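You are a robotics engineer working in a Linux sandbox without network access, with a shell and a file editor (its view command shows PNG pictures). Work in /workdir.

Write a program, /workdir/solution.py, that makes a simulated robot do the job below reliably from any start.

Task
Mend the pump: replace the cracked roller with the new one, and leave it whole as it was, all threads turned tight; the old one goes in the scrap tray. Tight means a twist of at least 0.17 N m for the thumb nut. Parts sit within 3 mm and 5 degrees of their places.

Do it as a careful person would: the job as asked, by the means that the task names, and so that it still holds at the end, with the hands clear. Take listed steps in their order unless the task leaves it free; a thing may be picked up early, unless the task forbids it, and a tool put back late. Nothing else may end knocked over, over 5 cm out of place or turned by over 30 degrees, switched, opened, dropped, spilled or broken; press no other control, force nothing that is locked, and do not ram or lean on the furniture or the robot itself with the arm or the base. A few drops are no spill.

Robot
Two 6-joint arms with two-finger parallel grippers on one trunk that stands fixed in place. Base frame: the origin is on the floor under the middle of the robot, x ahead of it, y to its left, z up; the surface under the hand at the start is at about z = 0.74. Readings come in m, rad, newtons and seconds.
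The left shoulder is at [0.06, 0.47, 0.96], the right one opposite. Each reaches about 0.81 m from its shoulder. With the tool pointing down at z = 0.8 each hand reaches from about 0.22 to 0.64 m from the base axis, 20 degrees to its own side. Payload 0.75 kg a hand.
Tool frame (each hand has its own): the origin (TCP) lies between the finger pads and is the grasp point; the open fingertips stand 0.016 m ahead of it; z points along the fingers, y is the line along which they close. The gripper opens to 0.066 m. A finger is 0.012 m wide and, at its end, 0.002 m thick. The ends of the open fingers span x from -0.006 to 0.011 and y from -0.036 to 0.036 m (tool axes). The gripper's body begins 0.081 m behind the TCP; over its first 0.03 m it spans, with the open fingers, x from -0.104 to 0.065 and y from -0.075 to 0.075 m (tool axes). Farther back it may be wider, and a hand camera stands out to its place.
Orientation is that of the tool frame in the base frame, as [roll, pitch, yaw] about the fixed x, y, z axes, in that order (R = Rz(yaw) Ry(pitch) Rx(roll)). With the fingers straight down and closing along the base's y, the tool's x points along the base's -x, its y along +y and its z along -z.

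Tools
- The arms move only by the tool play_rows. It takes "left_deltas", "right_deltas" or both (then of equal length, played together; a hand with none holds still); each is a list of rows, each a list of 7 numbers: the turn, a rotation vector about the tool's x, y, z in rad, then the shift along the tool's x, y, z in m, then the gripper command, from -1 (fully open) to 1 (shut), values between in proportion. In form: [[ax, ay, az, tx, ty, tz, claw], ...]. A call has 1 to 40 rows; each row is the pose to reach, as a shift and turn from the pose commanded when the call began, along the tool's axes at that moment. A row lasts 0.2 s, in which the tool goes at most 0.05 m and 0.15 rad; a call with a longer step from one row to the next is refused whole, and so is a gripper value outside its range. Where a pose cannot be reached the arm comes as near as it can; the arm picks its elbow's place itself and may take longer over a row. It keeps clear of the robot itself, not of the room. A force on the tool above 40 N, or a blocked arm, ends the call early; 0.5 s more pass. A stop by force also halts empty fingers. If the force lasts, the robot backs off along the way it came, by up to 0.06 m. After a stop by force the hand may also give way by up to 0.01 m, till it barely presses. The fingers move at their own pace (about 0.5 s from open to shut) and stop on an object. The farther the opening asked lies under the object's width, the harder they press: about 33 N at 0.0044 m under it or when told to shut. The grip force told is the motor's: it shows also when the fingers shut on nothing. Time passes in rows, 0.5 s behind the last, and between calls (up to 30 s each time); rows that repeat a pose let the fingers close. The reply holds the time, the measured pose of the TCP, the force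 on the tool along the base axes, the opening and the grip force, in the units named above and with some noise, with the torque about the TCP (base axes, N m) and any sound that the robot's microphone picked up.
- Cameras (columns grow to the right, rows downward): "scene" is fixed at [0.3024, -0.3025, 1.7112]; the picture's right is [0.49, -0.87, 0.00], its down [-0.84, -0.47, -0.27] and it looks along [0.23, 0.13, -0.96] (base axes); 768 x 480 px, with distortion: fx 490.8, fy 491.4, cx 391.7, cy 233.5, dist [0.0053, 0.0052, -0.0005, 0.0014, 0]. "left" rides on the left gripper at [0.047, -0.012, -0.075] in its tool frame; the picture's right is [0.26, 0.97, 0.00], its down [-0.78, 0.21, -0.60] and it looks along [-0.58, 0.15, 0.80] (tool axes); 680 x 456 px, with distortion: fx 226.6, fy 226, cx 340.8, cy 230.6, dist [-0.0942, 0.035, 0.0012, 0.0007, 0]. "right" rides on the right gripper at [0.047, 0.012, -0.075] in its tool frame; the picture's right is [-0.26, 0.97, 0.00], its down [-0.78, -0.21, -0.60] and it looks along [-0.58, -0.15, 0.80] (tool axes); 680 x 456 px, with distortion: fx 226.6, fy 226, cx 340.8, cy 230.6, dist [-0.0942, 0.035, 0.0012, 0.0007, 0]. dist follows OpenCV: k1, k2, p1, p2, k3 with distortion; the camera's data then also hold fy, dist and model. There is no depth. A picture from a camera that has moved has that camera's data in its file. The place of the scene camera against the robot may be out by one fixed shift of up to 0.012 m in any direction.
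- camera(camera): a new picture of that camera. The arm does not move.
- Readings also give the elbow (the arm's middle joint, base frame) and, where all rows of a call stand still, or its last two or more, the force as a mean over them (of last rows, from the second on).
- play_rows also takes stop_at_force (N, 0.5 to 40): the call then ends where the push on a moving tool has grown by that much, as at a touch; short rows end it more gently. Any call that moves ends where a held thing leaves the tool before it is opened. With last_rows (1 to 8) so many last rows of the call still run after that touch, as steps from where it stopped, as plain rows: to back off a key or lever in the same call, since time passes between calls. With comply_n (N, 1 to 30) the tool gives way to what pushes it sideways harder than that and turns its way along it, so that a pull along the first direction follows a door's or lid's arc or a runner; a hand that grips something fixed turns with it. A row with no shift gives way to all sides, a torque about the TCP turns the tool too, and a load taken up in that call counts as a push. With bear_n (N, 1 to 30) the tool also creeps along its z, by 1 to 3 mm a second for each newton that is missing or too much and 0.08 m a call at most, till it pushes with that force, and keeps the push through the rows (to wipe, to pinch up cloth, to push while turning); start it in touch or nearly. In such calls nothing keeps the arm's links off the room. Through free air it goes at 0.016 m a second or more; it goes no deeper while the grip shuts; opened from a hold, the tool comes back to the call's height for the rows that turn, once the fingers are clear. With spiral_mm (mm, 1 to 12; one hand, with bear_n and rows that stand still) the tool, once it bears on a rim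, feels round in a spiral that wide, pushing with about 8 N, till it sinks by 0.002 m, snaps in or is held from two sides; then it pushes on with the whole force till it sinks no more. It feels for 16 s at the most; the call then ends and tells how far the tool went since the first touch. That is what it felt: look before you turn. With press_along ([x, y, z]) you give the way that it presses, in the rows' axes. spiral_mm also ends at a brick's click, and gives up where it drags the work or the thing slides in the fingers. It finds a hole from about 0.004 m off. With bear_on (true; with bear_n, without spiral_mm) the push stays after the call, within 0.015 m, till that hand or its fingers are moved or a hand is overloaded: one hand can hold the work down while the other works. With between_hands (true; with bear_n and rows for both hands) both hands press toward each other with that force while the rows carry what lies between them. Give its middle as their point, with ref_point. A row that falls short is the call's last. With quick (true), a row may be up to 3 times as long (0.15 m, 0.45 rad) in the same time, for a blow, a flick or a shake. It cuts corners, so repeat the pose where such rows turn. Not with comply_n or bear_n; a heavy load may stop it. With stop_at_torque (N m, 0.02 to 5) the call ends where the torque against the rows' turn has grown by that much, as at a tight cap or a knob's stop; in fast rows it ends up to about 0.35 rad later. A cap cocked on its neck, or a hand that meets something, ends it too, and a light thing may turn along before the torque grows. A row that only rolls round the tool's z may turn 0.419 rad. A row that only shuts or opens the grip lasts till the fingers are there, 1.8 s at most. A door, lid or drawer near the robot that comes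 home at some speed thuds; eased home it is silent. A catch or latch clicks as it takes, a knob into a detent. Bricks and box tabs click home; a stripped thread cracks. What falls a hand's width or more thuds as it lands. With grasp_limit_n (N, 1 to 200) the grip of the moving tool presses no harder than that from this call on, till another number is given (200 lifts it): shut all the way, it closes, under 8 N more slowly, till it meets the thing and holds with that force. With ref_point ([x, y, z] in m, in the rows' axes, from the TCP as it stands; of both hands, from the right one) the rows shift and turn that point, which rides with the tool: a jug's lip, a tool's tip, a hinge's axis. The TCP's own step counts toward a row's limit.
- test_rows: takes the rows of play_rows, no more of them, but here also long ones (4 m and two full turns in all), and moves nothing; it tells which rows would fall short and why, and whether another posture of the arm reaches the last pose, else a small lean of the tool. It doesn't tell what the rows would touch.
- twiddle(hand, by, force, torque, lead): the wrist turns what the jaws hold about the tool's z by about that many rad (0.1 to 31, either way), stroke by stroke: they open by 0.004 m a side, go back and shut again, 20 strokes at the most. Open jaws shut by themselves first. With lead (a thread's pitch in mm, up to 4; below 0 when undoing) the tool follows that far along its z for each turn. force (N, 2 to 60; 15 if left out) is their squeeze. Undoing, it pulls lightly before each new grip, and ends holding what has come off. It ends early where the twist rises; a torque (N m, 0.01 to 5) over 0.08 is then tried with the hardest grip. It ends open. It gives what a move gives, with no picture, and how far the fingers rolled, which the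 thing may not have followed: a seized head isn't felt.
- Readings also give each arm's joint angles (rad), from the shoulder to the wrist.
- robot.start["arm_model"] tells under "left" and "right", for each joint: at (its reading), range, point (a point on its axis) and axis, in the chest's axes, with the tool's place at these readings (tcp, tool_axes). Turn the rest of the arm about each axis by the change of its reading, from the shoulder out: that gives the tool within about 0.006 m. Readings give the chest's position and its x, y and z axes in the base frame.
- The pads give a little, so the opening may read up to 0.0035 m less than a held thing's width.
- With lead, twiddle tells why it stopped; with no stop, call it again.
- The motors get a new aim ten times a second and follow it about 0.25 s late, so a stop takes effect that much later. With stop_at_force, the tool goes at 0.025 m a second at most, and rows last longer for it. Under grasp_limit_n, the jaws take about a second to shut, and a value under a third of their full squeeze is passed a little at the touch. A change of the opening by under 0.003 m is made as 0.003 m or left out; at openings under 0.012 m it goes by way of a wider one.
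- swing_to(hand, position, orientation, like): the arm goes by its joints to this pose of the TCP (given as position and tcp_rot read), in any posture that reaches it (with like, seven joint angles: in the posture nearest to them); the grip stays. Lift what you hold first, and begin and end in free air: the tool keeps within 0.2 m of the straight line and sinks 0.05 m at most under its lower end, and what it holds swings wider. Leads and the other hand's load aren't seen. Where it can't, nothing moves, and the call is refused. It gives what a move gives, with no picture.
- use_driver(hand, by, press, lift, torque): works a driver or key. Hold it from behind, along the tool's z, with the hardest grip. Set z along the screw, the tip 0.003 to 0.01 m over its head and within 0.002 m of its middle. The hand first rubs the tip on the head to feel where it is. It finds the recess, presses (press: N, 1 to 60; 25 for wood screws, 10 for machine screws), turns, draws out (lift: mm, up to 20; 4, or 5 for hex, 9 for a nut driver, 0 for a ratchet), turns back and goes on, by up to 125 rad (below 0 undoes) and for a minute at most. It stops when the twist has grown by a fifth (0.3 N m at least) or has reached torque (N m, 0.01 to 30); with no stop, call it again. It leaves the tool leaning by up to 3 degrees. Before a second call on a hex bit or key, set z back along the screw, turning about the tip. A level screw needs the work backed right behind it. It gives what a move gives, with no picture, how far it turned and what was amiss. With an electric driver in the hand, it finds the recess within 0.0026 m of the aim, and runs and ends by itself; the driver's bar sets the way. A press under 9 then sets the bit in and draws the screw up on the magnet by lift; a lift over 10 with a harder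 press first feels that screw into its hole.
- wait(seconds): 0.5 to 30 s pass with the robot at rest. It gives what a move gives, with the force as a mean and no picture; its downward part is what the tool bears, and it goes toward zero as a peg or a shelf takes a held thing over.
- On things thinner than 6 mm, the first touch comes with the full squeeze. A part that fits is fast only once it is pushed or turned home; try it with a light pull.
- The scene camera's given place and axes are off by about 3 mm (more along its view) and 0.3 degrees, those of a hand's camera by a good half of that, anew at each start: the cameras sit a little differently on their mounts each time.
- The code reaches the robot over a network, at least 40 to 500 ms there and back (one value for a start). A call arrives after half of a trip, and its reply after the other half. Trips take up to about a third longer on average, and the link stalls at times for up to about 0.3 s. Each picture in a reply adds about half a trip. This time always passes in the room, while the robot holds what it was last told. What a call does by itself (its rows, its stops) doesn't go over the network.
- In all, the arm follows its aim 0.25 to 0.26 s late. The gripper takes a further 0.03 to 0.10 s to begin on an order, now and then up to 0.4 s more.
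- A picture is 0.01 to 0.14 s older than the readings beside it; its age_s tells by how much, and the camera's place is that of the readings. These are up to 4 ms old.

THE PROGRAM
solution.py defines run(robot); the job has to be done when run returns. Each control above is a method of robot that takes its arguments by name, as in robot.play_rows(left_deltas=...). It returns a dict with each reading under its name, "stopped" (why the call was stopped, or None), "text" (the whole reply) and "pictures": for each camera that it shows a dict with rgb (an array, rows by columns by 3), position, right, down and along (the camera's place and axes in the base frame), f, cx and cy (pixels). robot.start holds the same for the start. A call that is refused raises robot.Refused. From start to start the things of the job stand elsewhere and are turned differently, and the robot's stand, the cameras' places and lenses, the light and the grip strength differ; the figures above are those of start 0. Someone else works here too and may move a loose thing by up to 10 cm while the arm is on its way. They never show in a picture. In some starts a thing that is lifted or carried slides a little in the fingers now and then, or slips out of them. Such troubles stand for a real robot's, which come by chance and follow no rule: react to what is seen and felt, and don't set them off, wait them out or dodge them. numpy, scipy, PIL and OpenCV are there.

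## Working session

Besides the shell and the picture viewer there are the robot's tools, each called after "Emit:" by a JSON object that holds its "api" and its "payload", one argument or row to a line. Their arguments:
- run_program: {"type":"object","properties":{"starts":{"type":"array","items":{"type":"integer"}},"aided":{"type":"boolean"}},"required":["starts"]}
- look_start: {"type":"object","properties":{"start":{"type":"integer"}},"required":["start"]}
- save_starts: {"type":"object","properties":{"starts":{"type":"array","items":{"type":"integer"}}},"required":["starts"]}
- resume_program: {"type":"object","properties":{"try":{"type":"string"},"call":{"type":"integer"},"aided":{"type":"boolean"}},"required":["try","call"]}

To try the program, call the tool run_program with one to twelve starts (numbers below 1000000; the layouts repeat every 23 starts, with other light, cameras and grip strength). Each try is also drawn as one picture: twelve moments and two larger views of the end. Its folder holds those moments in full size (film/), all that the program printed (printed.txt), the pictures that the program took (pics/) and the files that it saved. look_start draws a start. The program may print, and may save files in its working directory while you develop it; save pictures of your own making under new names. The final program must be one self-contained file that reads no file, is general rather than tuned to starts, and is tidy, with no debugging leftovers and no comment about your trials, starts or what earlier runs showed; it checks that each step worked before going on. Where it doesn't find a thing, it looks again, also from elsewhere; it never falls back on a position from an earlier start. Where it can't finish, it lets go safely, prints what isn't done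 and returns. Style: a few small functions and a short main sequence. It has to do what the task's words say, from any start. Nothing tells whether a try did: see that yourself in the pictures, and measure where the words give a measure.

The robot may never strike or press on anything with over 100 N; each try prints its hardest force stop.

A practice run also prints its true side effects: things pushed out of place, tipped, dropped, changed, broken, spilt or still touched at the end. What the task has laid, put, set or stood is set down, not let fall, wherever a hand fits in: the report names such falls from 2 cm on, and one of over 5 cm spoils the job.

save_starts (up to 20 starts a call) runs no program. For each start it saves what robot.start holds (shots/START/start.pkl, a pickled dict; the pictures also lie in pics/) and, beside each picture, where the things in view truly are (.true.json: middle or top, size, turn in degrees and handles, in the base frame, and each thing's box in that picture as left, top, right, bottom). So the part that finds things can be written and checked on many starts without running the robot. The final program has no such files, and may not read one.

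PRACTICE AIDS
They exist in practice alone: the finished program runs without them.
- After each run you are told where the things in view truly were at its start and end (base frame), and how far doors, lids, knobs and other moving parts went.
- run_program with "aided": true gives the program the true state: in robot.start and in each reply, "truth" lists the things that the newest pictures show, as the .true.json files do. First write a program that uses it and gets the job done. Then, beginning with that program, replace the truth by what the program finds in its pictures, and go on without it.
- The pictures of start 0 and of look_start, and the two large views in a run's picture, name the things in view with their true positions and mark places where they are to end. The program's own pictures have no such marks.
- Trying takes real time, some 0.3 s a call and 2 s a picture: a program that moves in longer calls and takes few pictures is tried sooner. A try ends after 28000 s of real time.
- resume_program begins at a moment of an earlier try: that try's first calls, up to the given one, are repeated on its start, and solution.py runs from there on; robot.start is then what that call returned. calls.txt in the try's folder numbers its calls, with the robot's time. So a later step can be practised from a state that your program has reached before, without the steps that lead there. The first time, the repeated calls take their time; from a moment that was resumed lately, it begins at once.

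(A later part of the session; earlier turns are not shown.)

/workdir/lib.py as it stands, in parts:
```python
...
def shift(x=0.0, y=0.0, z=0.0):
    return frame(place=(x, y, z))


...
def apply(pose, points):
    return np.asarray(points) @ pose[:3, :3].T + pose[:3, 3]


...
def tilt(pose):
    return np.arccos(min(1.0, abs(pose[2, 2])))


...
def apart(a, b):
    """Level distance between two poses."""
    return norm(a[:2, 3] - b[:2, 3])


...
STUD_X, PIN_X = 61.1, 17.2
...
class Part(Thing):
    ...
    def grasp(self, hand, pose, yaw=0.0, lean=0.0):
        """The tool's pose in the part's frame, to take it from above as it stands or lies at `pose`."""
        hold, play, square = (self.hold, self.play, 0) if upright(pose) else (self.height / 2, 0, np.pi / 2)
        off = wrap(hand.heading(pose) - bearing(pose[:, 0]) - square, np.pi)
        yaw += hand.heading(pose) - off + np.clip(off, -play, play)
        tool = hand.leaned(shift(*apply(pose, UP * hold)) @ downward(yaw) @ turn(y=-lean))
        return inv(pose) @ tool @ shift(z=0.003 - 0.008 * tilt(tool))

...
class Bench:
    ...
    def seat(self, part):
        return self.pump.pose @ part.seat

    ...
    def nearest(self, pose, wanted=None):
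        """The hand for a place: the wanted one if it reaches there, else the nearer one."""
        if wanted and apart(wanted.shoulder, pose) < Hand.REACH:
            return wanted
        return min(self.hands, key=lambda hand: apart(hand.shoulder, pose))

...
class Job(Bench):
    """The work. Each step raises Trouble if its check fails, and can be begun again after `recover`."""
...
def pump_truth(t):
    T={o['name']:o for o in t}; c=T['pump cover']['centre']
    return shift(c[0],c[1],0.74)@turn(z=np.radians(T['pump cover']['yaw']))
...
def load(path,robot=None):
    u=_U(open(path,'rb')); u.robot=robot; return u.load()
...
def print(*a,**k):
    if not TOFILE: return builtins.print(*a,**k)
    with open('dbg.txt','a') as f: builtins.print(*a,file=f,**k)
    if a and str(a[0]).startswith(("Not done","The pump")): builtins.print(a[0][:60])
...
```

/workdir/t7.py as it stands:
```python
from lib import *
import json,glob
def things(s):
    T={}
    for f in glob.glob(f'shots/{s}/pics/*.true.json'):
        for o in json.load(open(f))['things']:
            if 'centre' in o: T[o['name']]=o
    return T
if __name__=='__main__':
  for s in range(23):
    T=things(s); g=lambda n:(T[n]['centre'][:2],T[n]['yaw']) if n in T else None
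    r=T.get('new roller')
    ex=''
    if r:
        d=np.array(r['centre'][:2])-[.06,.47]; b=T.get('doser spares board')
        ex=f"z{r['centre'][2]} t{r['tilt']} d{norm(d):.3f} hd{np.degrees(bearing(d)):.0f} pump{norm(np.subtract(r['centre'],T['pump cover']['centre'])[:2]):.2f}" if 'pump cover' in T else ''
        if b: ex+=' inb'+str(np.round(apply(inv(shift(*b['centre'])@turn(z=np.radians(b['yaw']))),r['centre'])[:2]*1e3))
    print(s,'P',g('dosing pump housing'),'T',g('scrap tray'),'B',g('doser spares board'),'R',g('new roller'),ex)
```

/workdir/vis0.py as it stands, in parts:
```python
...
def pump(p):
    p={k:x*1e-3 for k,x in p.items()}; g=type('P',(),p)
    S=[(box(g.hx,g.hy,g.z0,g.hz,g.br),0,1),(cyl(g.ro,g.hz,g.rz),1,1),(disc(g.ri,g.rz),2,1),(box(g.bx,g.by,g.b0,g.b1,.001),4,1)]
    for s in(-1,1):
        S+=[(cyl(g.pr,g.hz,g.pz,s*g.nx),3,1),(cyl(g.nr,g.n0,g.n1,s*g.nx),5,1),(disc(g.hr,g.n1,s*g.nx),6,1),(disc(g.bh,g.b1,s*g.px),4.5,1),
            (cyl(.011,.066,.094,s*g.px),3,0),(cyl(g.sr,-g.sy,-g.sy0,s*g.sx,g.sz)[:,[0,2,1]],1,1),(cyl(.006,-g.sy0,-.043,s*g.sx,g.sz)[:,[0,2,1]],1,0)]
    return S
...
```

View /workdir/v/m.png

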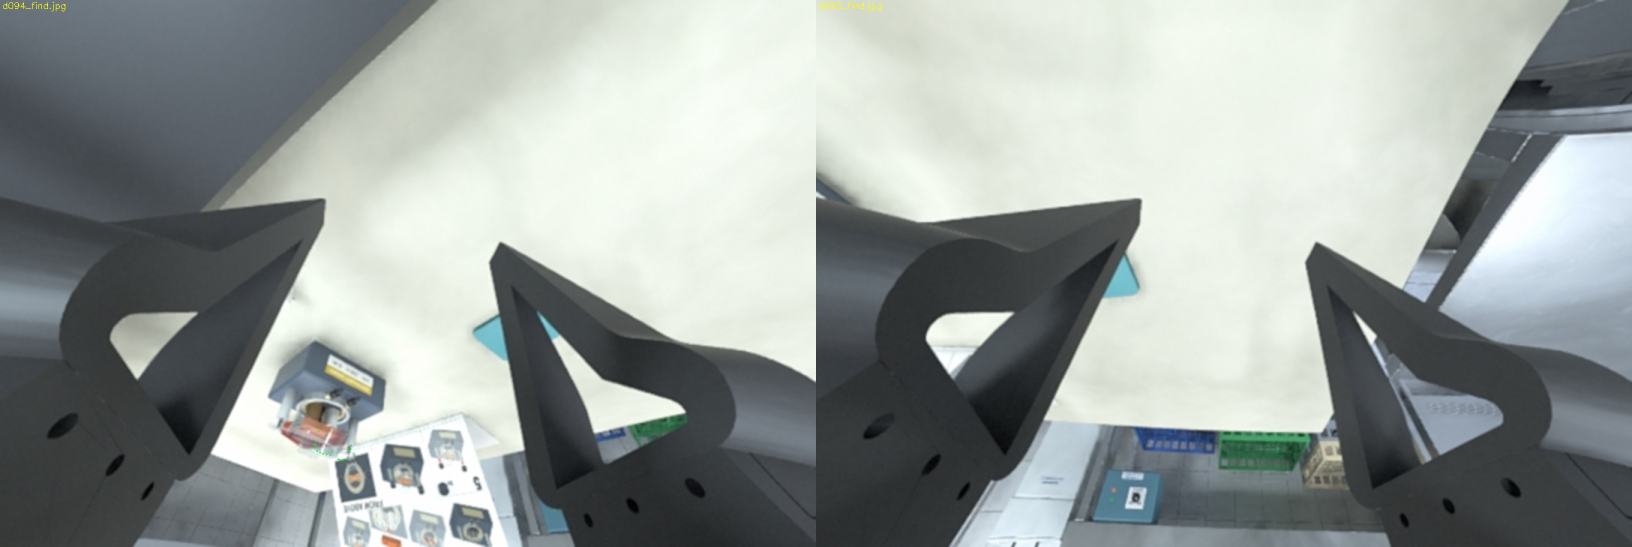

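```bash
cd /workdir && cat > t35.py <<'E'
from t7 import *
class R:
    Refused=Exception
for s in range(23):
    R.start=pickle.load(open(f'shots/{s}/start.pkl','rb')); T=things(s); job=Job(R); job.pump.pose=pump_truth(T.values())
    c=T['cracked roller']['centre']; job.old.seat=shift(np.sign(apply(inv(job.pump.pose),c)[0])*PIN_X/1000,0,.066)
    h=job.nearest(job.pump.pose); out=f'{s} {h.side[0]} '
    for part in (*job.nuts,job.cover,job.bridge,job.old):
        p=job.seat(part); t=p@part.grasp(h,p)
        out+=f"| {part.name[:3]} r{apart(h.shoulder,p):.2f} {tilt(t):.2f} s{t[2,1]:.2f} "
    print(out)
E
python t35.py; python - <<'E'
from lib import *
import glob
for f in sorted(glob.glob('runs/03[5-7]*/moves.pkl')+glob.glob('runs/041*/moves.pkl')):
    M=load(f); Q=np.array([m[4] for m in M]); print(f[5:17],'min bend %.2f'%abs(Q[:,4]).min(),'max q3 %.2f'%abs(Q[:,3]).max(),'n<.15:',(abs(Q[:,4])<.15).sum(),end=' | ')
E
```

```text
0 r | thu r0.52 0.00 s0.00 | thu r0.63 0.31 s-0.00 | cov r0.58 0.10 s-0.05 | bri r0.58 0.08 s-0.04 | cra r0.56 0.02 s-0.01 
1 l | thu r0.57 0.07 s-0.00 | thu r0.56 0.04 s-0.00 | cov r0.56 0.04 s0.04 | bri r0.56 0.03 s0.03 | cra r0.56 0.03 s0.03 
2 r | thu r0.52 0.00 s0.00 | thu r0.64 0.33 s-0.00 | cov r0.58 0.11 s-0.04 | bri r0.58 0.09 s-0.04 | cra r0.56 0.03 s-0.01 
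3 l | thu r0.64 0.33 s0.00 | thu r0.53 0.00 s0.00 | cov r0.59 0.13 s0.06 | bri r0.59 0.11 s0.05 | cra r0.60 0.16 s0.06 
4 r | thu r0.46 0.00 s0.00 | thu r0.57 0.08 s-0.00 | cov r0.51 0.00 s0.00 | bri r0.51 0.00 s0.00 | cra r0.50 0.00 s0.00 
5 r | thu r0.51 0.00 s0.00 | thu r0.63 0.29 s-0.00 | cov r0.57 0.06 s0.01 | bri r0.57 0.04 s0.01 | cra r0.55 0.00 s0.00 
6 r | thu r0.51 0.00 s0.00 | thu r0.63 0.30 s-0.00 | cov r0.57 0.06 s0.00 | bri r0.57 0.05 s0.00 | cra r0.55 0.00 s0.00 
7 l | thu r0.63 0.31 s0.00 | thu r0.52 0.00 s0.00 | cov r0.57 0.08 s-0.02 | bri r0.57 0.07 s-0.02 | cra r0.59 0.13 s-0.01 
8 r | thu r0.54 0.00 s0.00 | thu r0.62 0.25 s-0.00 | cov r0.58 0.10 s-0.08 | bri r0.58 0.09 s-0.07 | cra r0.57 0.04 s-0.03 
9 r | thu r0.54 0.00 s0.00 | thu r0.58 0.10 s-0.00 | cov r0.56 0.02 s-0.02 | bri r0.56 0.00 s0.00 | cra r0.55 0.00 s0.00 
10 l | thu r0.55 0.01 s-0.00 | thu r0.56 0.04 s0.00 | cov r0.56 0.01 s-0.01 | bri r0.56 0.00 s0.00 | cra r0.55 0.00 s0.00 
11 r | thu r0.52 0.00 s0.00 | thu r0.64 0.34 s-0.00 | cov r0.58 0.11 s-0.03 | bri r0.58 0.10 s-0.03 | cra r0.57 0.03 s-0.00 
12 r | thu r0.54 0.00 s0.00 | thu r0.65 0.38 s-0.00 | cov r0.60 0.17 s-0.07 | bri r0.60 0.15 s-0.06 | cra r0.58 0.09 s-0.03 
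13 r | thu r0.57 0.08 s0.00 | thu r0.59 0.13 s-0.00 | cov r0.58 0.09 s-0.09 | bri r0.58 0.08 s-0.08 | cra r0.57 0.06 s-0.06 
14 r | thu r0.52 0.00 s0.00 | thu r0.62 0.26 s-0.00 | cov r0.57 0.06 s-0.03 | bri r0.57 0.04 s-0.02 | cra r0.55 0.00 s0.00 
15 r | thu r0.54 0.00 s0.00 | thu r0.66 0.41 s-0.00 | cov r0.60 0.18 s-0.05 | bri r0.60 0.17 s-0.04 | cra r0.58 0.10 s-0.01 
16 r | thu r0.50 0.00 s0.00 | thu r0.62 0.25 s0.00 | cov r0.56 0.03 s-0.01 | bri r0.56 0.02 s-0.01 | cra r0.54 0.00 s0.00 
17 r | thu r0.49 0.00 s0.00 | thu r0.61 0.21 s-0.00 | cov r0.55 0.00 s0.00 | bri r0.55 0.00 s0.00 | cra r0.53 0.00 s0.00 
18 r | thu r0.57 0.07 s0.00 | thu r0.52 0.00 s0.00 | cov r0.54 0.00 s0.00 | bri r0.54 0.00 s0.00 | cra r0.55 0.00 s0.00 
19 r | thu r0.48 0.00 s0.00 | thu r0.60 0.18 s-0.00 | cov r0.54 0.00 s0.00 | bri r0.54 0.00 s0.00 | cra r0.52 0.00 s0.00 
20 r | thu r0.53 0.00 s0.00 | thu r0.63 0.31 s-0.00 | cov r0.58 0.11 s-0.06 | bri r0.58 0.10 s-0.06 | cra r0.57 0.04 s-0.02 
21 r | thu r0.52 0.00 s0.00 | thu r0.62 0.27 s0.00 | cov r0.57 0.06 s0.03 | bri r0.57 0.05 s0.03 | cra r0.55 0.00 s0.00 
22 r | thu r0.54 0.00 s0.00 | thu r0.64 0.35 s-0.00 | cov r0.59 0.14 s-0.07 | bri r0.59 0.13 s-0.07 | cra r0.57 0.06 s-0.02 
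035_start118 min bend 0.10 max q3 0.43 n<.15: 1 | 035_start134 min bend 0.28 max q3 0.06 n<.15: 0 | 036_start122 min bend 0.12 max q3 2.03 n<.15: 1 | 036_start129 min bend 0.19 max q3 2.04 n<.15: 0 | 036_start130 min bend 0.04 max q3 3.00 n<.15: 11 | 036_start133 min bend 0.49 max q3 0.05 n<.15: 0 | 036_start136 min bend 0.19 max q3 0.37 n<.15: 0 | 036_start137 min bend 0.09 max q3 0.44 n<.15: 7 | 037_start230 min bend 0.13 max q3 0.37 n<.15: 1 | 037_start231 min bend 0.35 max q3 2.08 n<.15: 0 | 037_start232 min bend 0.35 max q3 1.83 n<.15: 0 | 037_start234 min bend 0.36 max q3 1.79 n<.15: 0 | 037_start235 min bend 0.16 max q3 0.38 n<.15: 0 | 037_start236 min bend 0.15 max q3 2.02 n<.15: 1 | 037_start238 min bend 0.23 max q3 2.12 n<.15: 0 | 037_start239 min bend 0.35 max q3 2.03 n<.15: 0 | 037_start240 min bend 0.55 max q3 0.03 n<.15: 0 | 037_start241 min bend 0.05 max q3 2.00 n<.15: 8 | 037_start242 min bend 0.00 max q3 0.64 n<.15: 13 | 037_start243 min bend 0.42 max q3 0.27 n<.15: 0 | 041_start320 min bend 0.03 max q3 0.36 n<.15: 3 | 041_start321 min bend 0.00 max q3 0.46 n<.15: 4 | 041_start322 min bend 0.01 max q3 2.12 n<.15: 3 | 041_start323 min bend 0.33 max q3 2.11 n<.15: 0 | 041_start324 min bend 0.35 max q3 2.07 n<.15: 0 | 041_start325 min bend 0.08 max q3 2.79 n<.15: 4 | 041_start326 min bend 0.37 max q3 1.79 n<.15: 0 | 041_start327 min bend 0.02 max q3 2.97 n<.15: 4 | 
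```

```bash
cd /workdir && ls && wc -l src/* && cat src/a_geom.py src/d_hand.py
```

```text
b.sh
ba.py
crop.py
e1.py
e10.py
e11.py
e12.py
e13.py
e14.py
e15.py
e16.py
e17.py
e18.py
e19.py
e2.py
e20.py
e21.py
e22.py
e23.py
e3.py
e4.py
e5.py
e6.py
e7.py
e8.py
e9.py
fing.py
fing2.py
kin0.py
lib.py
m.sh
mock.py
mont.py
pics
runs
shots
solution.py
src
src_v037
src_v039
start0
sub.py
t1.py
t10.py
t11.py
t12.py
t13.py
t14.py
t15.py
t16.py
t17.py
t18.py
t19.py
t2.py
t20.py
t21.py
t22.py
t23.py
t24.py
t25.py
t26.py
t27.py
t28.py
t29.py
t3.py
t30.py
t31.py
t32.py
t33.py
t34.py
t35.py
t4.py
t5.py
t6.py
t7.py
t8.py
t9.py
tr.sh
v
v.sh
vis0.py
   90 src/a_geom.py
   70 src/b_shapes.py
  216 src/c_vision.py
  225 src/d_hand.py
   70 src/dbg.py
  600 src/e_job.py
   15 src/z_run.py
 1286 total
from contextlib import suppress
from itertools import chain, product

import cv2
import numpy as np
from numpy.linalg import inv, norm
from scipy.spatial import ConvexHull
from scipy.spatial.transform import Rotation

TABLE, TRAVEL = 0.74, 0.93  # heights of the table, and of the fingertips on longer ways
OPEN, EMPTY, HARD = 0.066, 0.006, 200  # widest opening, opening that holds nothing, and no limit on the grip
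UP = np.array([0.0, 0.0, 1.0])


class Trouble(Exception):
    """A step did not work."""


# ---------------------------------------------------------------- geometry

def rot(vector):
    return Rotation.from_rotvec(vector).as_matrix()


def rotvec(pose):
    return Rotation.from_matrix(pose[:3, :3]).as_rotvec()


def frame(axes=np.eye(3), place=(0, 0, 0)):
    pose = np.eye(4)
    pose[:3, :3], pose[:3, 3] = axes, place
    return pose


def shift(x=0.0, y=0.0, z=0.0):
    return frame(place=(x, y, z))


def turn(x=0.0, y=0.0, z=0.0):
    return frame(rot([x, y, z]))


def apply(pose, points):
    return np.asarray(points) @ pose[:3, :3].T + pose[:3, 3]


def gap(a, b):
    """Shift and turn that lead from pose b to pose a."""
    return np.r_[a[:3, 3] - b[:3, 3], rotvec(a[:3, :3] @ b[:3, :3].T)]


def moved(pose, step):
    return frame(rot(step[3:]) @ pose[:3, :3], pose[:3, 3] + step[:3])


def unit(vectors):
    return vectors / (norm(vectors, axis=-1, keepdims=True) + 1e-12)


def bearing(vector):
    return np.arctan2(vector[1], vector[0])


def wrap(angle, period=2 * np.pi):
    return (angle + period / 2) % period - period / 2


def tilt(pose):
    return np.arccos(min(1.0, abs(pose[2, 2])))


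def upright(pose):
    return pose[2, 2] > 0.7


def apart(a, b):
    """Level distance between two poses."""
    return norm(a[:2, 3] - b[:2, 3])


def downward(yaw):
    return turn(z=yaw) @ turn(y=np.pi)


def carry(pose):
    """Turns a small shift and turn of a frame, on its own axes, into the same motion told at the origin."""
    axes = pose[:3, :3]
    return np.block([[axes, np.cross(pose[:3, 3], axes.T).T], [np.zeros((3, 3)), axes]])


# ---------------------------------------------------------------- the arms

class Hand:
    """One arm. Its pose is that of the fingertips, with the errors of the readings learnt from views of the pump."""

    JOINTS = [0, 1, 3, 4, 5, 6]
    TIPS = shift(z=0.013)  # from the TCP
    WRIST, REACH = 0.213, 0.65  # the fingertips' distance from the wrist, and from the shoulder without much lean

    def __init__(self, robot, side):
        self.robot, self.side, self.sign = robot, side, 1 if side == "left" else -1
        model, chest = robot.start["arm_model"][side], np.array(robot.start["chest position"])
        self.zero, self.limits, points, axes = (np.array(model[key])[self.JOINTS] for key in ("at", "range", "point", "axis"))
        self.points, self.axes = points + chest, unit(axes)
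        self.tool = frame(Rotation.from_matrix(np.transpose(model["tool_axes"])).as_matrix(), model["tcp"] + chest) @ self.TIPS
        self.errors = np.zeros(18)  # of the base, the joints and the tool
        self.doubt = np.diag(np.square([.012, .012, .002, .003, .003, .015] + [.01, .005, .007, .03, .03, .03]
                                       + [.001] * 3 + [.004] * 3))
        self.lag = np.array([[-.002, -.045, -.010, -.0015, -.0025, -.003], [.003, -.006, -.004, .0025, .004, .004]])
        self.read(robot.start)
        self.aim, self.width = self.chain(self.q)[0], OPEN
        self.mount = inv(self.aim) @ View(robot.start["pictures"][side]).pose
        self.calibrated, self.stance = False, None

    def chain(self, q):
        """Pose and Jacobian at these joint angles, as the robot reckons them."""
        pose, axes, points = np.eye(4), [], []
        for axis, point, spin in zip(self.axes, self.points, rot(self.axes * (q - self.zero)[:, None])):
            axes.append(pose[:3, :3] @ axis)
            points.append(apply(pose, point))
            pose = pose @ frame(spin, point - spin @ point)
        pose = pose @ self.tool
        return pose, np.c_[np.cross(axes, pose[:3, 3] - np.array(points)), axes].T

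    def true_chain(self, q):
        pose, jacobian = self.chain(q + self.errors[6:12])
        return moved(np.eye(4), self.errors[:6]) @ pose @ moved(np.eye(4), self.errors[12:]), jacobian

    def solve(self, chain, pose, q, joints=1, axes=1):
        for _ in range(40):
            reached, jacobian = chain(q)
            jacobian = (jacobian.T * axes).T * joints
            step = np.linalg.solve(jacobian.T @ jacobian + 1e-6 * np.eye(6), jacobian.T @ gap(pose, reached))
            q = np.clip(q + step / max(1, abs(step).max() / 0.3), self.limits[:, 0] + 0.02, self.limits[:, 1] - 0.02)
            if abs(step).max() < 1e-5:
                break
        return q

    def angles(self, pose):
        heading = self.heading(pose)
        roll = wrap(heading - bearing(pose[:, 1]) + np.pi / 2)
        return self.solve(self.true_chain, pose, np.array([-self.sign * heading, 0.4, 1.4, 0, 1.2, -self.sign * roll]))

    def reaches(self, pose):
        q = self.angles(pose)
        return norm(gap(self.true_chain(q)[0], pose)) < 0.001 and abs(q[:, None] - self.limits).min() > 0.15

    def offset(self, q, way, yaw=0.0):
        """Joint angles a little way from q. Waist and elbow stay put, as they are too coarse for fine work."""
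        pose = moved(self.true_chain(q)[0], np.r_[way, 0, 0, yaw])
        return self.solve(self.true_chain, pose, q, [0, 1, 0, 1, 1, 1], [1, 1, 1, 0, 0, 1])

    @property
    def pose(self):
        return self.true_chain(self.q)[0]

    @property
    def shoulder(self):
        return moved(np.eye(4), self.errors[:6]) @ shift(*self.points[1])

    def heading(self, pose):
        return bearing((pose - self.shoulder)[:, 3])

    def leaned(self, pose):
        """The pose, leaned as far as the arm needs to reach it with a bent elbow."""
        for _ in range(100):
            back = self.shoulder[:3, 3] - apply(pose, -UP * self.WRIST)
            if norm(back) < 0.565 + 0.045 * min(tilt(pose), 0.5):
                break
            pose = moved(pose, np.r_[0, 0, 0, 0.01 * unit(np.cross(back, pose[:3, 2]))])
        return pose

    def learn(self, pose, spread):
        """Kalman step on the reading errors, from a pose that the camera measured. False if it is past belief."""
        reckoned, jacobian = self.true_chain(self.q)
        effect = np.c_[carry(frame(place=-reckoned[:3, 3])), jacobian, carry(frame(reckoned[:3, :3]))]
        creep = np.r_[pose[1, 3], -pose[0, 3], 0, 0, 0, 1, np.zeros(12)] * 0.005  # the pump may have turned a little
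        self.doubt += np.outer(creep, creep) + np.diag(np.square([6e-4, 6e-4, 2e-4, 0, 0, 0] + [5e-4] * 3 + [2e-3] * 3 + [0] * 6))
        miss, weight = gap(pose, reckoned), inv(effect @ self.doubt @ effect.T + spread)
        print('chi', int(miss @ weight @ miss))  # DBG
        if miss @ weight @ miss > 80:
            return False
        gain = self.doubt @ effect.T @ weight
        self.errors += gain @ miss
        self.doubt -= gain @ effect @ self.doubt
        return True

    def read(self, reply):
        get = lambda name: np.array(reply[f"{self.side}_{name}"])
        told = frame(Rotation.from_euler("xyz", get("tcp_rot")).as_matrix(), get("position")) @ self.TIPS
        q = get("joint angles")[self.JOINTS]
        pose, jacobian = self.chain(q)
        weighted = jacobian.T * [100, 100, 100, 1, 1, 1]
        self.q = q + np.linalg.solve(weighted @ jacobian + np.eye(6), weighted @ gap(told, pose))
        self.opening, self.twist = float(get("opening")), get("moment") @ (UP - told[:3, 2]) / 2
        self.reply, self.force, self.moment = reply, get("ft_force"), get("moment")  # DBG

    def look(self):
        view = View(self.robot.camera(camera=self.side)["pictures"][self.side], 0.005 if self.calibrated else 0.05)
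        view.pose = self.pose @ self.mount
        return view

    def levelled(self, pose):
        """Where a level thing is that seems tilted, as the hand is not turned as it reads."""
        tips = shift(*self.pose[:3, 3])
        return tips @ turn(*np.cross(pose[:3, 2], UP)) @ inv(tips) @ pose

    def fingers(self):
        return placed(finger_shape(self.opening), self.pose, used=False)

    def see_fingers(self):
        """Find out where the camera sits against the fingertips."""
        view, shape = self.look(), finger_shape(self.opening)
        pose, quality, _ = view.fit(shape, view.search(shape, self.pose, [], 0.006, 0.001), [], [0.005] * 3 + [1e-4] * 3)
        print(self.side, 'fingers', mm(gap(inv(self.pose) @ pose, shift())), round(quality, 2)); show(view, placed(shape, pose), 'fingers')  # DBG
        if quality > 0.5:
            self.mount = inv(pose) @ view.pose

    def swing(self, pose):
        """Go to a pose that is told in full, so that the aim is known from here on."""
        tcp = pose @ inv(self.TIPS)
        angles = Rotation.from_matrix(tcp[:3, :3]).as_euler("xyz")
        self.read(self.robot.swing_to(hand=self.side, position=tcp[:3, 3].tolist(), orientation=angles.tolist()))
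        self.aim = pose

    def play(self, rows, **options):
        """Play rows of turn, shift and opening."""
        rows = np.array(rows, float)
        self.aim = self.aim @ inv(self.TIPS) @ frame(rot(rows[-1, :3]), rows[-1, 3:6]) @ self.TIPS
        self.width, rows[:, 6] = rows[-1, 6], 1 - 2 * rows[:, 6] / OPEN
        reply = self.robot.play_rows(**{f"{self.side}_deltas": rows.tolist()}, **options)
        self.read(reply)
        if reply["stopped"] or "out of reach" in reply["text"]:
            self.aim = self.chain(self.q)[0]
            raise Trouble(reply["stopped"] or "the place is out of reach")

    def rows_needed(self, start, end, metres, radians):
        pace = np.array([self.chain(q)[1] @ (end - start) for q in np.linspace(start, end, 3)])
        return int(max(norm(pace[:, :3], axis=1).max() / metres, norm(pace[:, 3:], axis=1).max() / radians)) + 1

    def go(self, *stations, speed=0.12, free=True, haste=1, **options):
        """Go through joint angles. Each joint's aim leads by what its friction holds back, which is learnt in free air."""
        q, aims = self.q, [self.solve(self.chain, self.aim, self.q)]
        lead = aims[0] - q
        for station in stations:
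            way, count = station - q, self.rows_needed(q, station, 0.2 * speed, 0.1 * haste)
            for _ in range(count):
                q = q + way / count
                lead += (np.where(way > 0, self.lag[1], self.lag[0]) - lead) * np.minimum(abs(way) / count / 0.002, 1)
                aims += list(np.linspace(aims[-1], q + lead, self.rows_needed(aims[-1], q + lead, 0.045, 0.14 * haste) + 1)[1:])
        lead[1] = self.lag[:, 1].mean()  # else the shoulder creeps on
        aims = [self.chain(aim)[0] for aim in aims + [aims[-1], aims[-1], q + lead]]
        for first in range(0, len(aims), 40):
            steps = [self.TIPS @ inv(self.aim) @ aim @ inv(self.TIPS) for aim in aims[first:first + 40]]
            self.play([[*rotvec(step), *step[:3, 3], self.width] for step in steps], quick=haste > 1, **options)
        MOVES.append((self.side, q, way, lead, self.q, free, speed))  # DBG
        if free and abs(way[1]) > 0.002:
            self.lag[int(way[1] > 0), 1] += np.clip(0.6 * (q - self.q)[1], -0.008, 0.008)

    def slide(self, way, yaw=0.0, free=True):
        self.go(self.offset(self.q, way, yaw), speed=0.04, free=free)

    def settle(self, pose, tolerance, height_tolerance=0.0025):
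        """Close in on a pose near by, urging the joints on where they stick, and growing less choosy."""
        miss, urge = gap(pose, self.pose), 0
        for allowed in tolerance + 0.0002 * np.arange(-3, 7).clip(0) ** 2:
            print('    miss', mm(miss))  # DBG
            way = miss[:3] * [1, 1, abs(miss[2]) > height_tolerance]
            if norm(way) < allowed and abs(miss[5]) < 12 * allowed:
                return
            self.slide(way + urge * unit(way), miss[5])
            before, miss = miss, gap(pose, self.pose)
            urge = urge + 0.0006 if norm((miss - before)[:3]) < 0.0003 else 0
        raise Trouble("something is in the fingers' way")

    def above(self, pose):
        return self.angles(self.leaned(shift(z=TRAVEL - pose[2, 3]) @ pose))

    def hover(self, pose, height=0.025):
        """Travel to a place from which the shoulder can lower the tool to this pose."""
        q = self.angles(self.leaned(pose))
        self.go(self.above(self.pose), self.above(pose), self.offset(q, UP * (height + 0.02)), self.offset(q, UP * height))

    def rise(self):
        self.go(self.above(self.pose))
        self.swing(self.aim)

    def park(self):
        if self.pose[2, 3] < TRAVEL - 0.01:
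            self.go(self.above(self.pose))
        self.swing(shift(0.33, 0.48 * self.sign, 0.96) @ downward(0))

    def grip(self, width):
        self.play([[0] * 6 + [width]] * 2, grasp_limit_n=HARD)

    def take_stance(self):
        """Get ready to turn an upright thing. Gives how far the hand can turn either way.

        A hand that is nearly upright just rolls its wrist. One that leans has to swing round the thing, and leans more for that."""
        lean = tilt(self.pose)
        self.stance = None if lean < 0.12 else self.pose @ turn(y=-0.12)
        return 2.8 if self.stance is None else np.arccos(lean / (lean + 0.12))

    def wind(self, place, angle, width, force=HARD):
        """Set the fingers' opening, then turn about a place to this angle, clockwise from the stance."""
        if self.stance is None:
            by = angle + self.sign * self.solve(self.chain, self.aim, self.q)[5]
            self.play([[0, 0, step, 0, 0, 0, width] for step in np.linspace(0, by, int(abs(by) / 0.41) + 2)], grasp_limit_n=force)
        else:
            now, self.width = wrap(bearing(self.stance[:, 1]) - bearing(self.pose[:, 1])), width
            steps = np.linspace(now, angle, int(abs(angle - now) / 0.27) + 2)[1:]
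            stations = [self.angles(frame(rot(-UP * step) @ self.stance[:3, :3], place)) for step in steps]
            self.go(*stations, free=width > 0, haste=3, grasp_limit_n=force)
```

```bash
cd /workdir && cat src/e_job.py | head -330
```

```text
# ---------------------------------------------------------------- the job

TRIES = 5  # at each step
GENTLE, SEATED = 10, 0.15  # the grip that spins a nut, and the twist that no free nut needs
TIGHT, LOOSE, PITCH = 0.111, 0.117, 0.001  # a nut's heights on the pump, and its way in one turn
LOOKOUTS = [np.array([x, side * y, TABLE]) for side in (1, -1)
            for x, y in ((0.26, 0.05), (0.42, 0.2), (0.6, 0.15), (0.6, 0.35), (0.42, 0.4), (0.26, 0.25))]


class Part(Thing):
    """A loose part of the pump, which comes free `rise` above its seat.

    The fingers take it `hold` above its foot, and at its seat up to `play` rad off square (0: it is not round)."""

    def __init__(self, name, shape, tone, sides, seat, rise, hold, play):
        super().__init__(name, shape, tone, sides)
        self.seat, self.rise, self.hold, self.play = shift(seat[0] / 1000, 0, seat[1]), rise, hold, play

    def grasp(self, hand, pose, yaw=0.0, lean=0.0):
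        """The tool's pose in the part's frame, to take it from above as it stands or lies at `pose`."""
        hold, play, square = (self.hold, self.play, 0) if upright(pose) else (self.height / 2, 0, np.pi / 2)
        off = wrap(hand.heading(pose) - bearing(pose[:, 0]) - square, np.pi)
        yaw += hand.heading(pose) - off + np.clip(off, -play, play)
        tool = hand.leaned(shift(*apply(pose, UP * hold)) @ downward(yaw) @ turn(y=-lean))
        return inv(pose) @ tool @ shift(z=0.003 - 0.008 * tilt(tool))

    def span(self, held):
        """An opening that clears the part."""
        return min(np.ptp(apply(inv(held), self.shape[0][0])[:, 1]) + 0.013, OPEN)


class Bench:
    """What is known of the things on the table. One hand works at a time, while the other is parked."""

    def __init__(self, robot):
        self.robot = robot
        self.hands = [Hand(robot, "left"), Hand(robot, "right")]
        self.pump = Thing("pump", HOUSING, (-0.11, 0.22, -0.78))
        self.tray = Thing("scrap tray", TRAY, (0.89, 0.11, -0.75))
        self.board = Thing("spares board", BOARD, (-0.56, 0.15, -0.5))
        self.nuts = [Part("thumb nut", NUT, (-0.07, 0.19, -1.45), 4, (way * STUD_X, TIGHT), 0.006, 0.011, 2) for way in (1, -1)]
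        self.cover = Part("cover", COVER, (-0.07, 0.07, -0.3), 1, (0, 0.075), 0.016, 0.044, 0)
        self.bridge = Part("bridge", BRIDGE, (0.57, -0.38, -0.8), 2, (0, 0.0944), 0.009, 0.007, 0)
        self.old = Part("cracked roller", ROLLER, (0.22, -0.3, -0.75), 2, (PIN_X, 0.066), 0.037, 0.021, 0.15)
        self.new = Part("new roller", ROLLER, (-0.03, 0.09, 0), 2, (PIN_X, 0.066), 0.037, 0.021, 0.15)
        self.mounted = [self.old, self.bridge, self.cover, *self.nuts]
        self.things = [self.pump, self.tray, self.board, self.new, *self.mounted]
        self.pump_yaw = 0.0
        self.hand, self.load, self.held = self.hands[0], None, None  # held: the tool's pose in the load's frame

    def seat(self, part):
        return self.pump.pose @ part.seat

    def place(self, thing):
        return self.seat(thing) if thing in self.mounted else thing.pose

    def nearest(self, pose, wanted=None):
        """The hand for a place: the wanted one if it reaches there, else the nearer one."""
        if wanted and apart(wanted.shoulder, pose) < Hand.REACH:
            return wanted
        return min(self.hands, key=lambda hand: apart(hand.shoulder, pose))

    def use(self, hand):
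        if hand is not self.hand:
            self.hand.park()
            self.hand = hand
        if not hand.calibrated and self.pump.pose is not None:
            self.face(self.pump.pose)
            self.sight()
            hand.calibrated = True

    def face(self, pose, yaw=0.0):
        """Bring the hand's camera over a place, or as near as it goes."""
        hand, reach = self.hand, np.clip(apart(self.hand.shoulder, pose) - 0.01, 0.26, 0.62)
        place = apply(hand.shoulder @ turn(z=hand.heading(pose)), [reach, 0, 0])
        hand.width = hand.width if self.load else OPEN
        hand.go(hand.above(hand.pose), hand.above(shift(*place) @ downward(hand.heading(pose) + yaw)))

    def hiding(self, but=None):
        """The fingers and their load, which hide things from the hand's camera."""
        if self.load in (None, but):
            return self.hand.fingers()
        return self.hand.fingers() + placed(self.load.opaque, self.hand.pose @ inv(self.held), 30, False)

    def sight(self):
        """Look at the pump, and learn from it where the hand truly is, or else where the pump has slid to."""
        hand, likely = self.hand, self.pump.pose
        view, others, slack = hand.look(), self.hiding(), [0.01] * 3 + [0.05] * 3
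        shape = HOUSING + sum((placed(part.opaque, part.seat, 5, False) for part in self.mounted), [])
        pose, quality, information = view.fit(shape, likely, others, slack)
        if quality < 0.85:
            pose = view.search(shape, likely, others, 0.04, 0.002, np.linspace(-0.12, 0.12, 7))
            pose, quality, information = view.fit(shape, pose, others, slack, WIDE)
        measured = likely @ inv(pose) @ hand.pose
        print('  sight', mm(gap(measured, hand.pose)), round(quality, 2), end=' '); quality < .9 and show(view, placed(shape, pose) + others, 'sight') is None  # DBG
        if quality < 0.65:
            raise Trouble("the pump is not where it was")
        lever = carry(shift(*-measured[:3, 3]) @ likely)
        if not hand.learn(measured, 4 * lever @ inv(information) @ lever.T + np.diag([1e-8] * 3 + [1e-6] * 3)):
            self.place_pump(pose)
        view.pose = hand.pose @ hand.mount
        return view

    def visit_pump(self, yaw=0.0):
        self.use(self.nearest(self.pump.pose))
        self.face(self.pump.pose, yaw)
        return self.sight()

    def place_pump(self, pose):
        """Take the pump to stand level at this pose, and the same way round as before."""
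        self.pump_yaw += wrap(bearing(pose[:, 0]) - self.pump_yaw, np.pi)
        self.pump.pose = shift(*pose[:2, 3], TABLE) @ turn(z=self.pump_yaw)
        print('PUMP', mm(gap(self.pump.pose, shift())))  # DBG

    def measure(self, part, view, likely):
        """Where a part is in a close view."""
        others = self.hiding(part)
        pose, quality, _ = view.fit(part.shape, likely, others, np.r_[[0.002] * 3, 0.01 + 0.03 * abs(likely[2, :3])])
        for start in (likely, view.search(part.shape, likely, others, 0.012, 0.001)):
            other, merit, _ = view.fit(part.shape, start, others, [0.004] * 3 + [0.1] * 3, WIDE)
            if merit > quality + 0.12:
                pose, quality = other, merit
        print('  measure', part.name, mm(gap(pose, likely)), round(quality, 2)); show(view, placed(part.shape, pose) + others, part.name[:3]); LOG.append((part.name, _N[0], view.raw, view.pose, likely, pose, others, self.robot.last.get('truth'), self.pump.pose))  # DBG
        if quality < (0.55 if part not in (self.load, *self.mounted) else 0.45 if part.opaque else 0.2):
            raise Trouble(f"the {part.name} is not where it should be")
        return pose

    def overview(self):
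        self.hand.park()
        return View(self.robot.camera(camera="scene")["pictures"]["scene"])

    def close_view(self, pose):
        self.use(self.hand if self.load else self.nearest(pose, self.hand))
        self.face(pose)
        return self.hand.look()

    def views(self, thing):
        """Ever more views in which a thing may show: where it was, where its colour shows, and all over the table."""
        if thing.pose is not None:
            yield self.close_view(thing.pose)
        overview = self.overview()
        if not isinstance(thing, Part):
            yield overview
        for place in overview.patches(thing) + LOOKOUTS:
            yield self.close_view(shift(*place))

    def spot(self, thing, view):
        """The thing's likeliest pose on the table in a view, and how well it fits there."""
        others = self.hiding() + ([] if thing is self.pump else placed(HOUSING, self.pump.pose, 10, False))
        places = [place for place in view.patches(thing)
                  if view.f * thing.radius > 7 * norm(place - view.pose[:3, 3]) and not self.is_twin(thing, shift(*place))]
        merit = lambda fit: fit[1] + (fit[1] > 0.7 and thing.pose is not None and apart(fit[0], thing.pose) < 0.02)
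        pose, quality = max((view.match(thing, place, others) for place in places), key=merit, default=(None, 0))
        print(' find', thing.name, len(places), round(quality, 2), quality and mm(gap(pose, shift()))); show(view, quality and placed(thing.shape, pose) + others, 'find'); LOG.append(('find ' + thing.name, _N[0], view.raw, view.pose, None, pose, others, self.robot.last.get('truth'), self.pump.pose))  # DBG
        return pose, quality

    def is_twin(self, thing, pose):
        """Whether the other thumb nut, or the roller that stays, is known to be at this pose."""
        if thing in (self.old, self.new):
            return apart(self.pump.pose @ turn(z=np.pi) @ thing.seat, pose) < 0.015
        return thing in self.nuts and any(apart(self.place(nut), pose) < 0.015 for nut in self.nuts if nut is not thing)

    def find(self, thing):
        enough = 0.55 if thing in (self.tray, self.board) else 0.7
        for view in self.views(thing):
            pose, quality = self.spot(thing, view)
            if 0.45 < quality <= enough:
                pose, quality = self.spot(thing, self.close_view(pose))
            if quality > enough:
                thing.pose = pose
                return
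        raise Trouble(f"the {thing.name} is nowhere to be seen")

    def pump_is_there(self):
        try:
            self.visit_pump()
        except Trouble:
            self.pump.pose = None
        return self.pump.pose is not None

    def find_pump(self):
        if self.pump.pose is not None and self.pump_is_there():
            return
        for view in self.views(self.pump):
            pose, quality = self.spot(self.pump, view)
            if quality > 0.45:
                self.place_pump(self.hand.levelled(pose))
                if self.pump_is_there():
                    return
        raise Trouble("the pump is nowhere to be seen")

    def find_on_pump(self, part):
        """Where a part is on the pump, or None. Views from three sides tell its height too."""
        looks, pump = [], self.pump.pose
        for yaw in (0, 1.2, -1.2):
            view, back = self.visit_pump(yaw), pump @ inv(self.pump.pose)
            view.pose = back @ view.pose
            looks.append((view, placed(self.hiding(), back)))
            LOG.append(('survey ' + part.name, _N[0], view.raw, view.pose, part.seat, None, looks[-1][1], self.robot.last.get('truth'), pump))  # DBG
        for guesses in chain([[pump @ part.seat]], (view.perches(part, pump) for view, _ in looks)):
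            fits = [fit_all(part, guess, looks) for guess in guesses]
            pose, quality = max(fits, key=lambda fit: fit[1] - self.is_twin(part, fit[0]))
            print(' on pump', part.name, round(quality, 2), mm(gap(inv(pump) @ pose, shift()))); [show(v, placed(part.shape, pose) + o, 'on') for v, o in looks]  # DBG
            if quality > 0.65:
                return self.pump.pose @ inv(pump) @ pose

    def room(self, part, held):
        """How far the hand keeps from all other things when it reaches for a part."""
        points = apply(part.pose @ held, gripper_points(part.span(held)))
        hulls = [ConvexHull(solid[0]).equations for thing in self.things if thing not in (part, self.board)
                 and self.place(thing) is not None for solid in placed(thing.shape, self.place(thing)) if len(solid[0]) > 48]
        return min((points @ hull[:, :3].T + hull[:, 3]).max(1).min() for hull in hulls)

    def roomy_grasp(self, part):
        """The plainest grasp that has room, and that the arm can make."""
        hand, step = self.hand, np.pi / (6 if part.play and tilt(part.pose) < 0.7 else 2)

        def merit(choice):
            held = part.grasp(hand, part.pose, *choice)
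            return min(self.room(part, held), 0.003) - np.abs(choice) @ [0.001, 0.004] + hand.reaches(part.pose @ held)
        return part.grasp(hand, part.pose, *max(product(np.arange(-np.pi, 3, step), (0, 0.3, 0.6)), key=merit))

    def free_spot(self, part, hands, least_reach):
        """A place on the table with room for a part and the fingers, which all these hands reach."""
        places = BENCH[::5, ::5].reshape(-1, 3)
        away = lambda pose: norm(places[:, :2] - pose[:2, 3], axis=1)
        reach = np.array([away(hand.shoulder) for hand in hands])
        fit = (reach.min(0) > least_reach) & (reach.max(0) < 0.575) & (places[:, 0] > 0.285) & (abs(places[:, 1]) < 0.5)
        room = np.min([away(thing.pose) - thing.radius - part.radius - 0.04 * (thing is self.pump) for thing in self.things
                       if thing.pose is not None and thing not in (part, *self.mounted)], axis=0)
        merit = np.minimum(room, 0.05) - 0.1 * away(shift(0.33, 0.28 * np.mean([hand.sign for hand in hands])))
        return shift(*places[fit][merit[fit].argmax()])


class Job(Bench):
    """The work. Each step raises Trouble if its check fails, and can be begun again after `recover`."""

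    def check_hold(self, view):
        """See how the load sits in the fingers now. False if that does not show."""
        if self.hand.opening < EMPTY:
            raise Trouble(f"the {self.load.name} is not in the fingers")
        with suppress(Trouble):
            self.held = inv(self.measure(self.load, view, self.hand.pose @ inv(self.held))) @ self.hand.pose
            return True
        return False

    def reach_for(self, part, held):
        """Bring the open fingers round a part."""
        hand, mounted = self.hand, part in self.mounted
        hand.width = part.span(held)
        hand.hover((self.seat(part) if mounted else part.pose) @ held)
        view = self.sight() if mounted else hand.look()
        part.pose = self.seat(part) if mounted else self.measure(part, view, part.pose)
        hand.settle(part.pose @ held, 0.001)

    def lift(self, part):
        """Grip a part and pull lightly. True if it comes free; if not, the hand eases back."""
        hand = self.hand
        hand.grip(0)
        state(hand, 'gripped')  # DBG
        gripped, before, risen = hand.pose, -1, 0
        while hand.opening > EMPTY and before + 0.004 < risen < part.rise + 0.006:
            with suppress(Trouble):  # the joints' friction alone can cause a stop
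                hand.slide(UP * (part.rise + 0.014 - risen), free=False)
            before, risen = risen, hand.pose[2, 3] - gripped[2, 3]
            state(hand, f'  risen {risen:.4f}')  # DBG
        if hand.opening > EMPTY and risen < part.rise + 0.002:
            hand.slide(-UP * (abs(risen) + 0.001), free=False)
            return False
        if part in self.mounted:
            self.mounted.remove(part)
        self.load, self.held = part, inv(part.pose) @ gripped
        self.check_hold(hand.look())
        return True

    def take(self, part, held):
        self.reach_for(part, held)
        if not self.lift(part):
            raise Trouble(f"the {part.name} does not come free")

    def let_go(self):
        hand, part = self.hand, self.load
        part.pose, self.load = hand.pose @ inv(self.held), None
        hand.grip(part.span(self.held))
        hand.slide(UP * 0.03)

    def put(self, pose):
        """Set the load down."""
        hand, part = self.hand, self.load
        hand.hover(pose @ self.held, 0.015)
        self.check_hold(hand.look())
        hand.slide(UP * (part.foot(pose) - part.foot(hand.pose @ inv(self.held)) - 0.004), free=False)
        state(hand, 'down'); print(mm(gap(hand.pose @ inv(self.held), pose)))  # DBG
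        self.let_go()
        part.pose = self.measure(part, hand.look(), part.resting(part.pose))

    def set_aside(self, *others):
        """Set the load on a free spot, in reach of other hands too. If it lies, its top points at the shoulder."""
        hand, part = self.hand, self.load
        rest = part.rest(part.pose)
        spot = self.free_spot(part, {hand, *others}, 0.35 if upright(rest) else 0.5)
        back = (turn(z=0.4 * hand.sign) @ rest)[:, 2] if abs(rest[2, 2]) < 0.7 else (rest @ self.held)[:, 0]
        self.put(spot @ turn(z=hand.heading(spot) - bearing(-back)) @ rest)

    def tip_up(self, part):
        """Give a part a quarter turn: take it aslant, and set it down aslant with the wrist rolled half round."""
        middle, heading = shift(*apply(part.pose, UP * part.height / 2)), self.hand.heading(part.pose)
        off = wrap(heading - bearing(part.pose[:, 2]), np.pi) if tilt(part.pose) > 0.7 else 0
        self.take(part, inv(part.pose) @ middle @ downward(heading - off) @ turn(y=-0.8) @ shift(z=0.002))
        pose = middle @ downward(heading + 2.7 * self.hand.sign) @ turn(y=0.68) @ inv(self.held)
        self.put(shift(z=TABLE - part.foot(pose)) @ pose)

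    def bring(self, part, hand):
        """See to it that a loose part stands upright in reach of a hand."""
        for again in range(5):
            if part.pose is not None:
                self.use(self.nearest(part.pose, hand))
            self.find(part)
            if upright(part.pose) and 0.33 < apart(hand.shoulder, part.pose) < Hand.REACH:
                if again or self.room(part, part.grasp(hand, part.pose)) > 0.003:
                    return
            self.use(self.nearest(part.pose, self.hand))
            self.square_up(part)
            self.take(part, self.roomy_grasp(part))
            self.set_aside(hand)
            if not upright(part.pose):
                self.tip_up(part)
        raise Trouble(f"the {part.name} does not stand in reach")

    def square_up(self, part, held=downward(0)):
```

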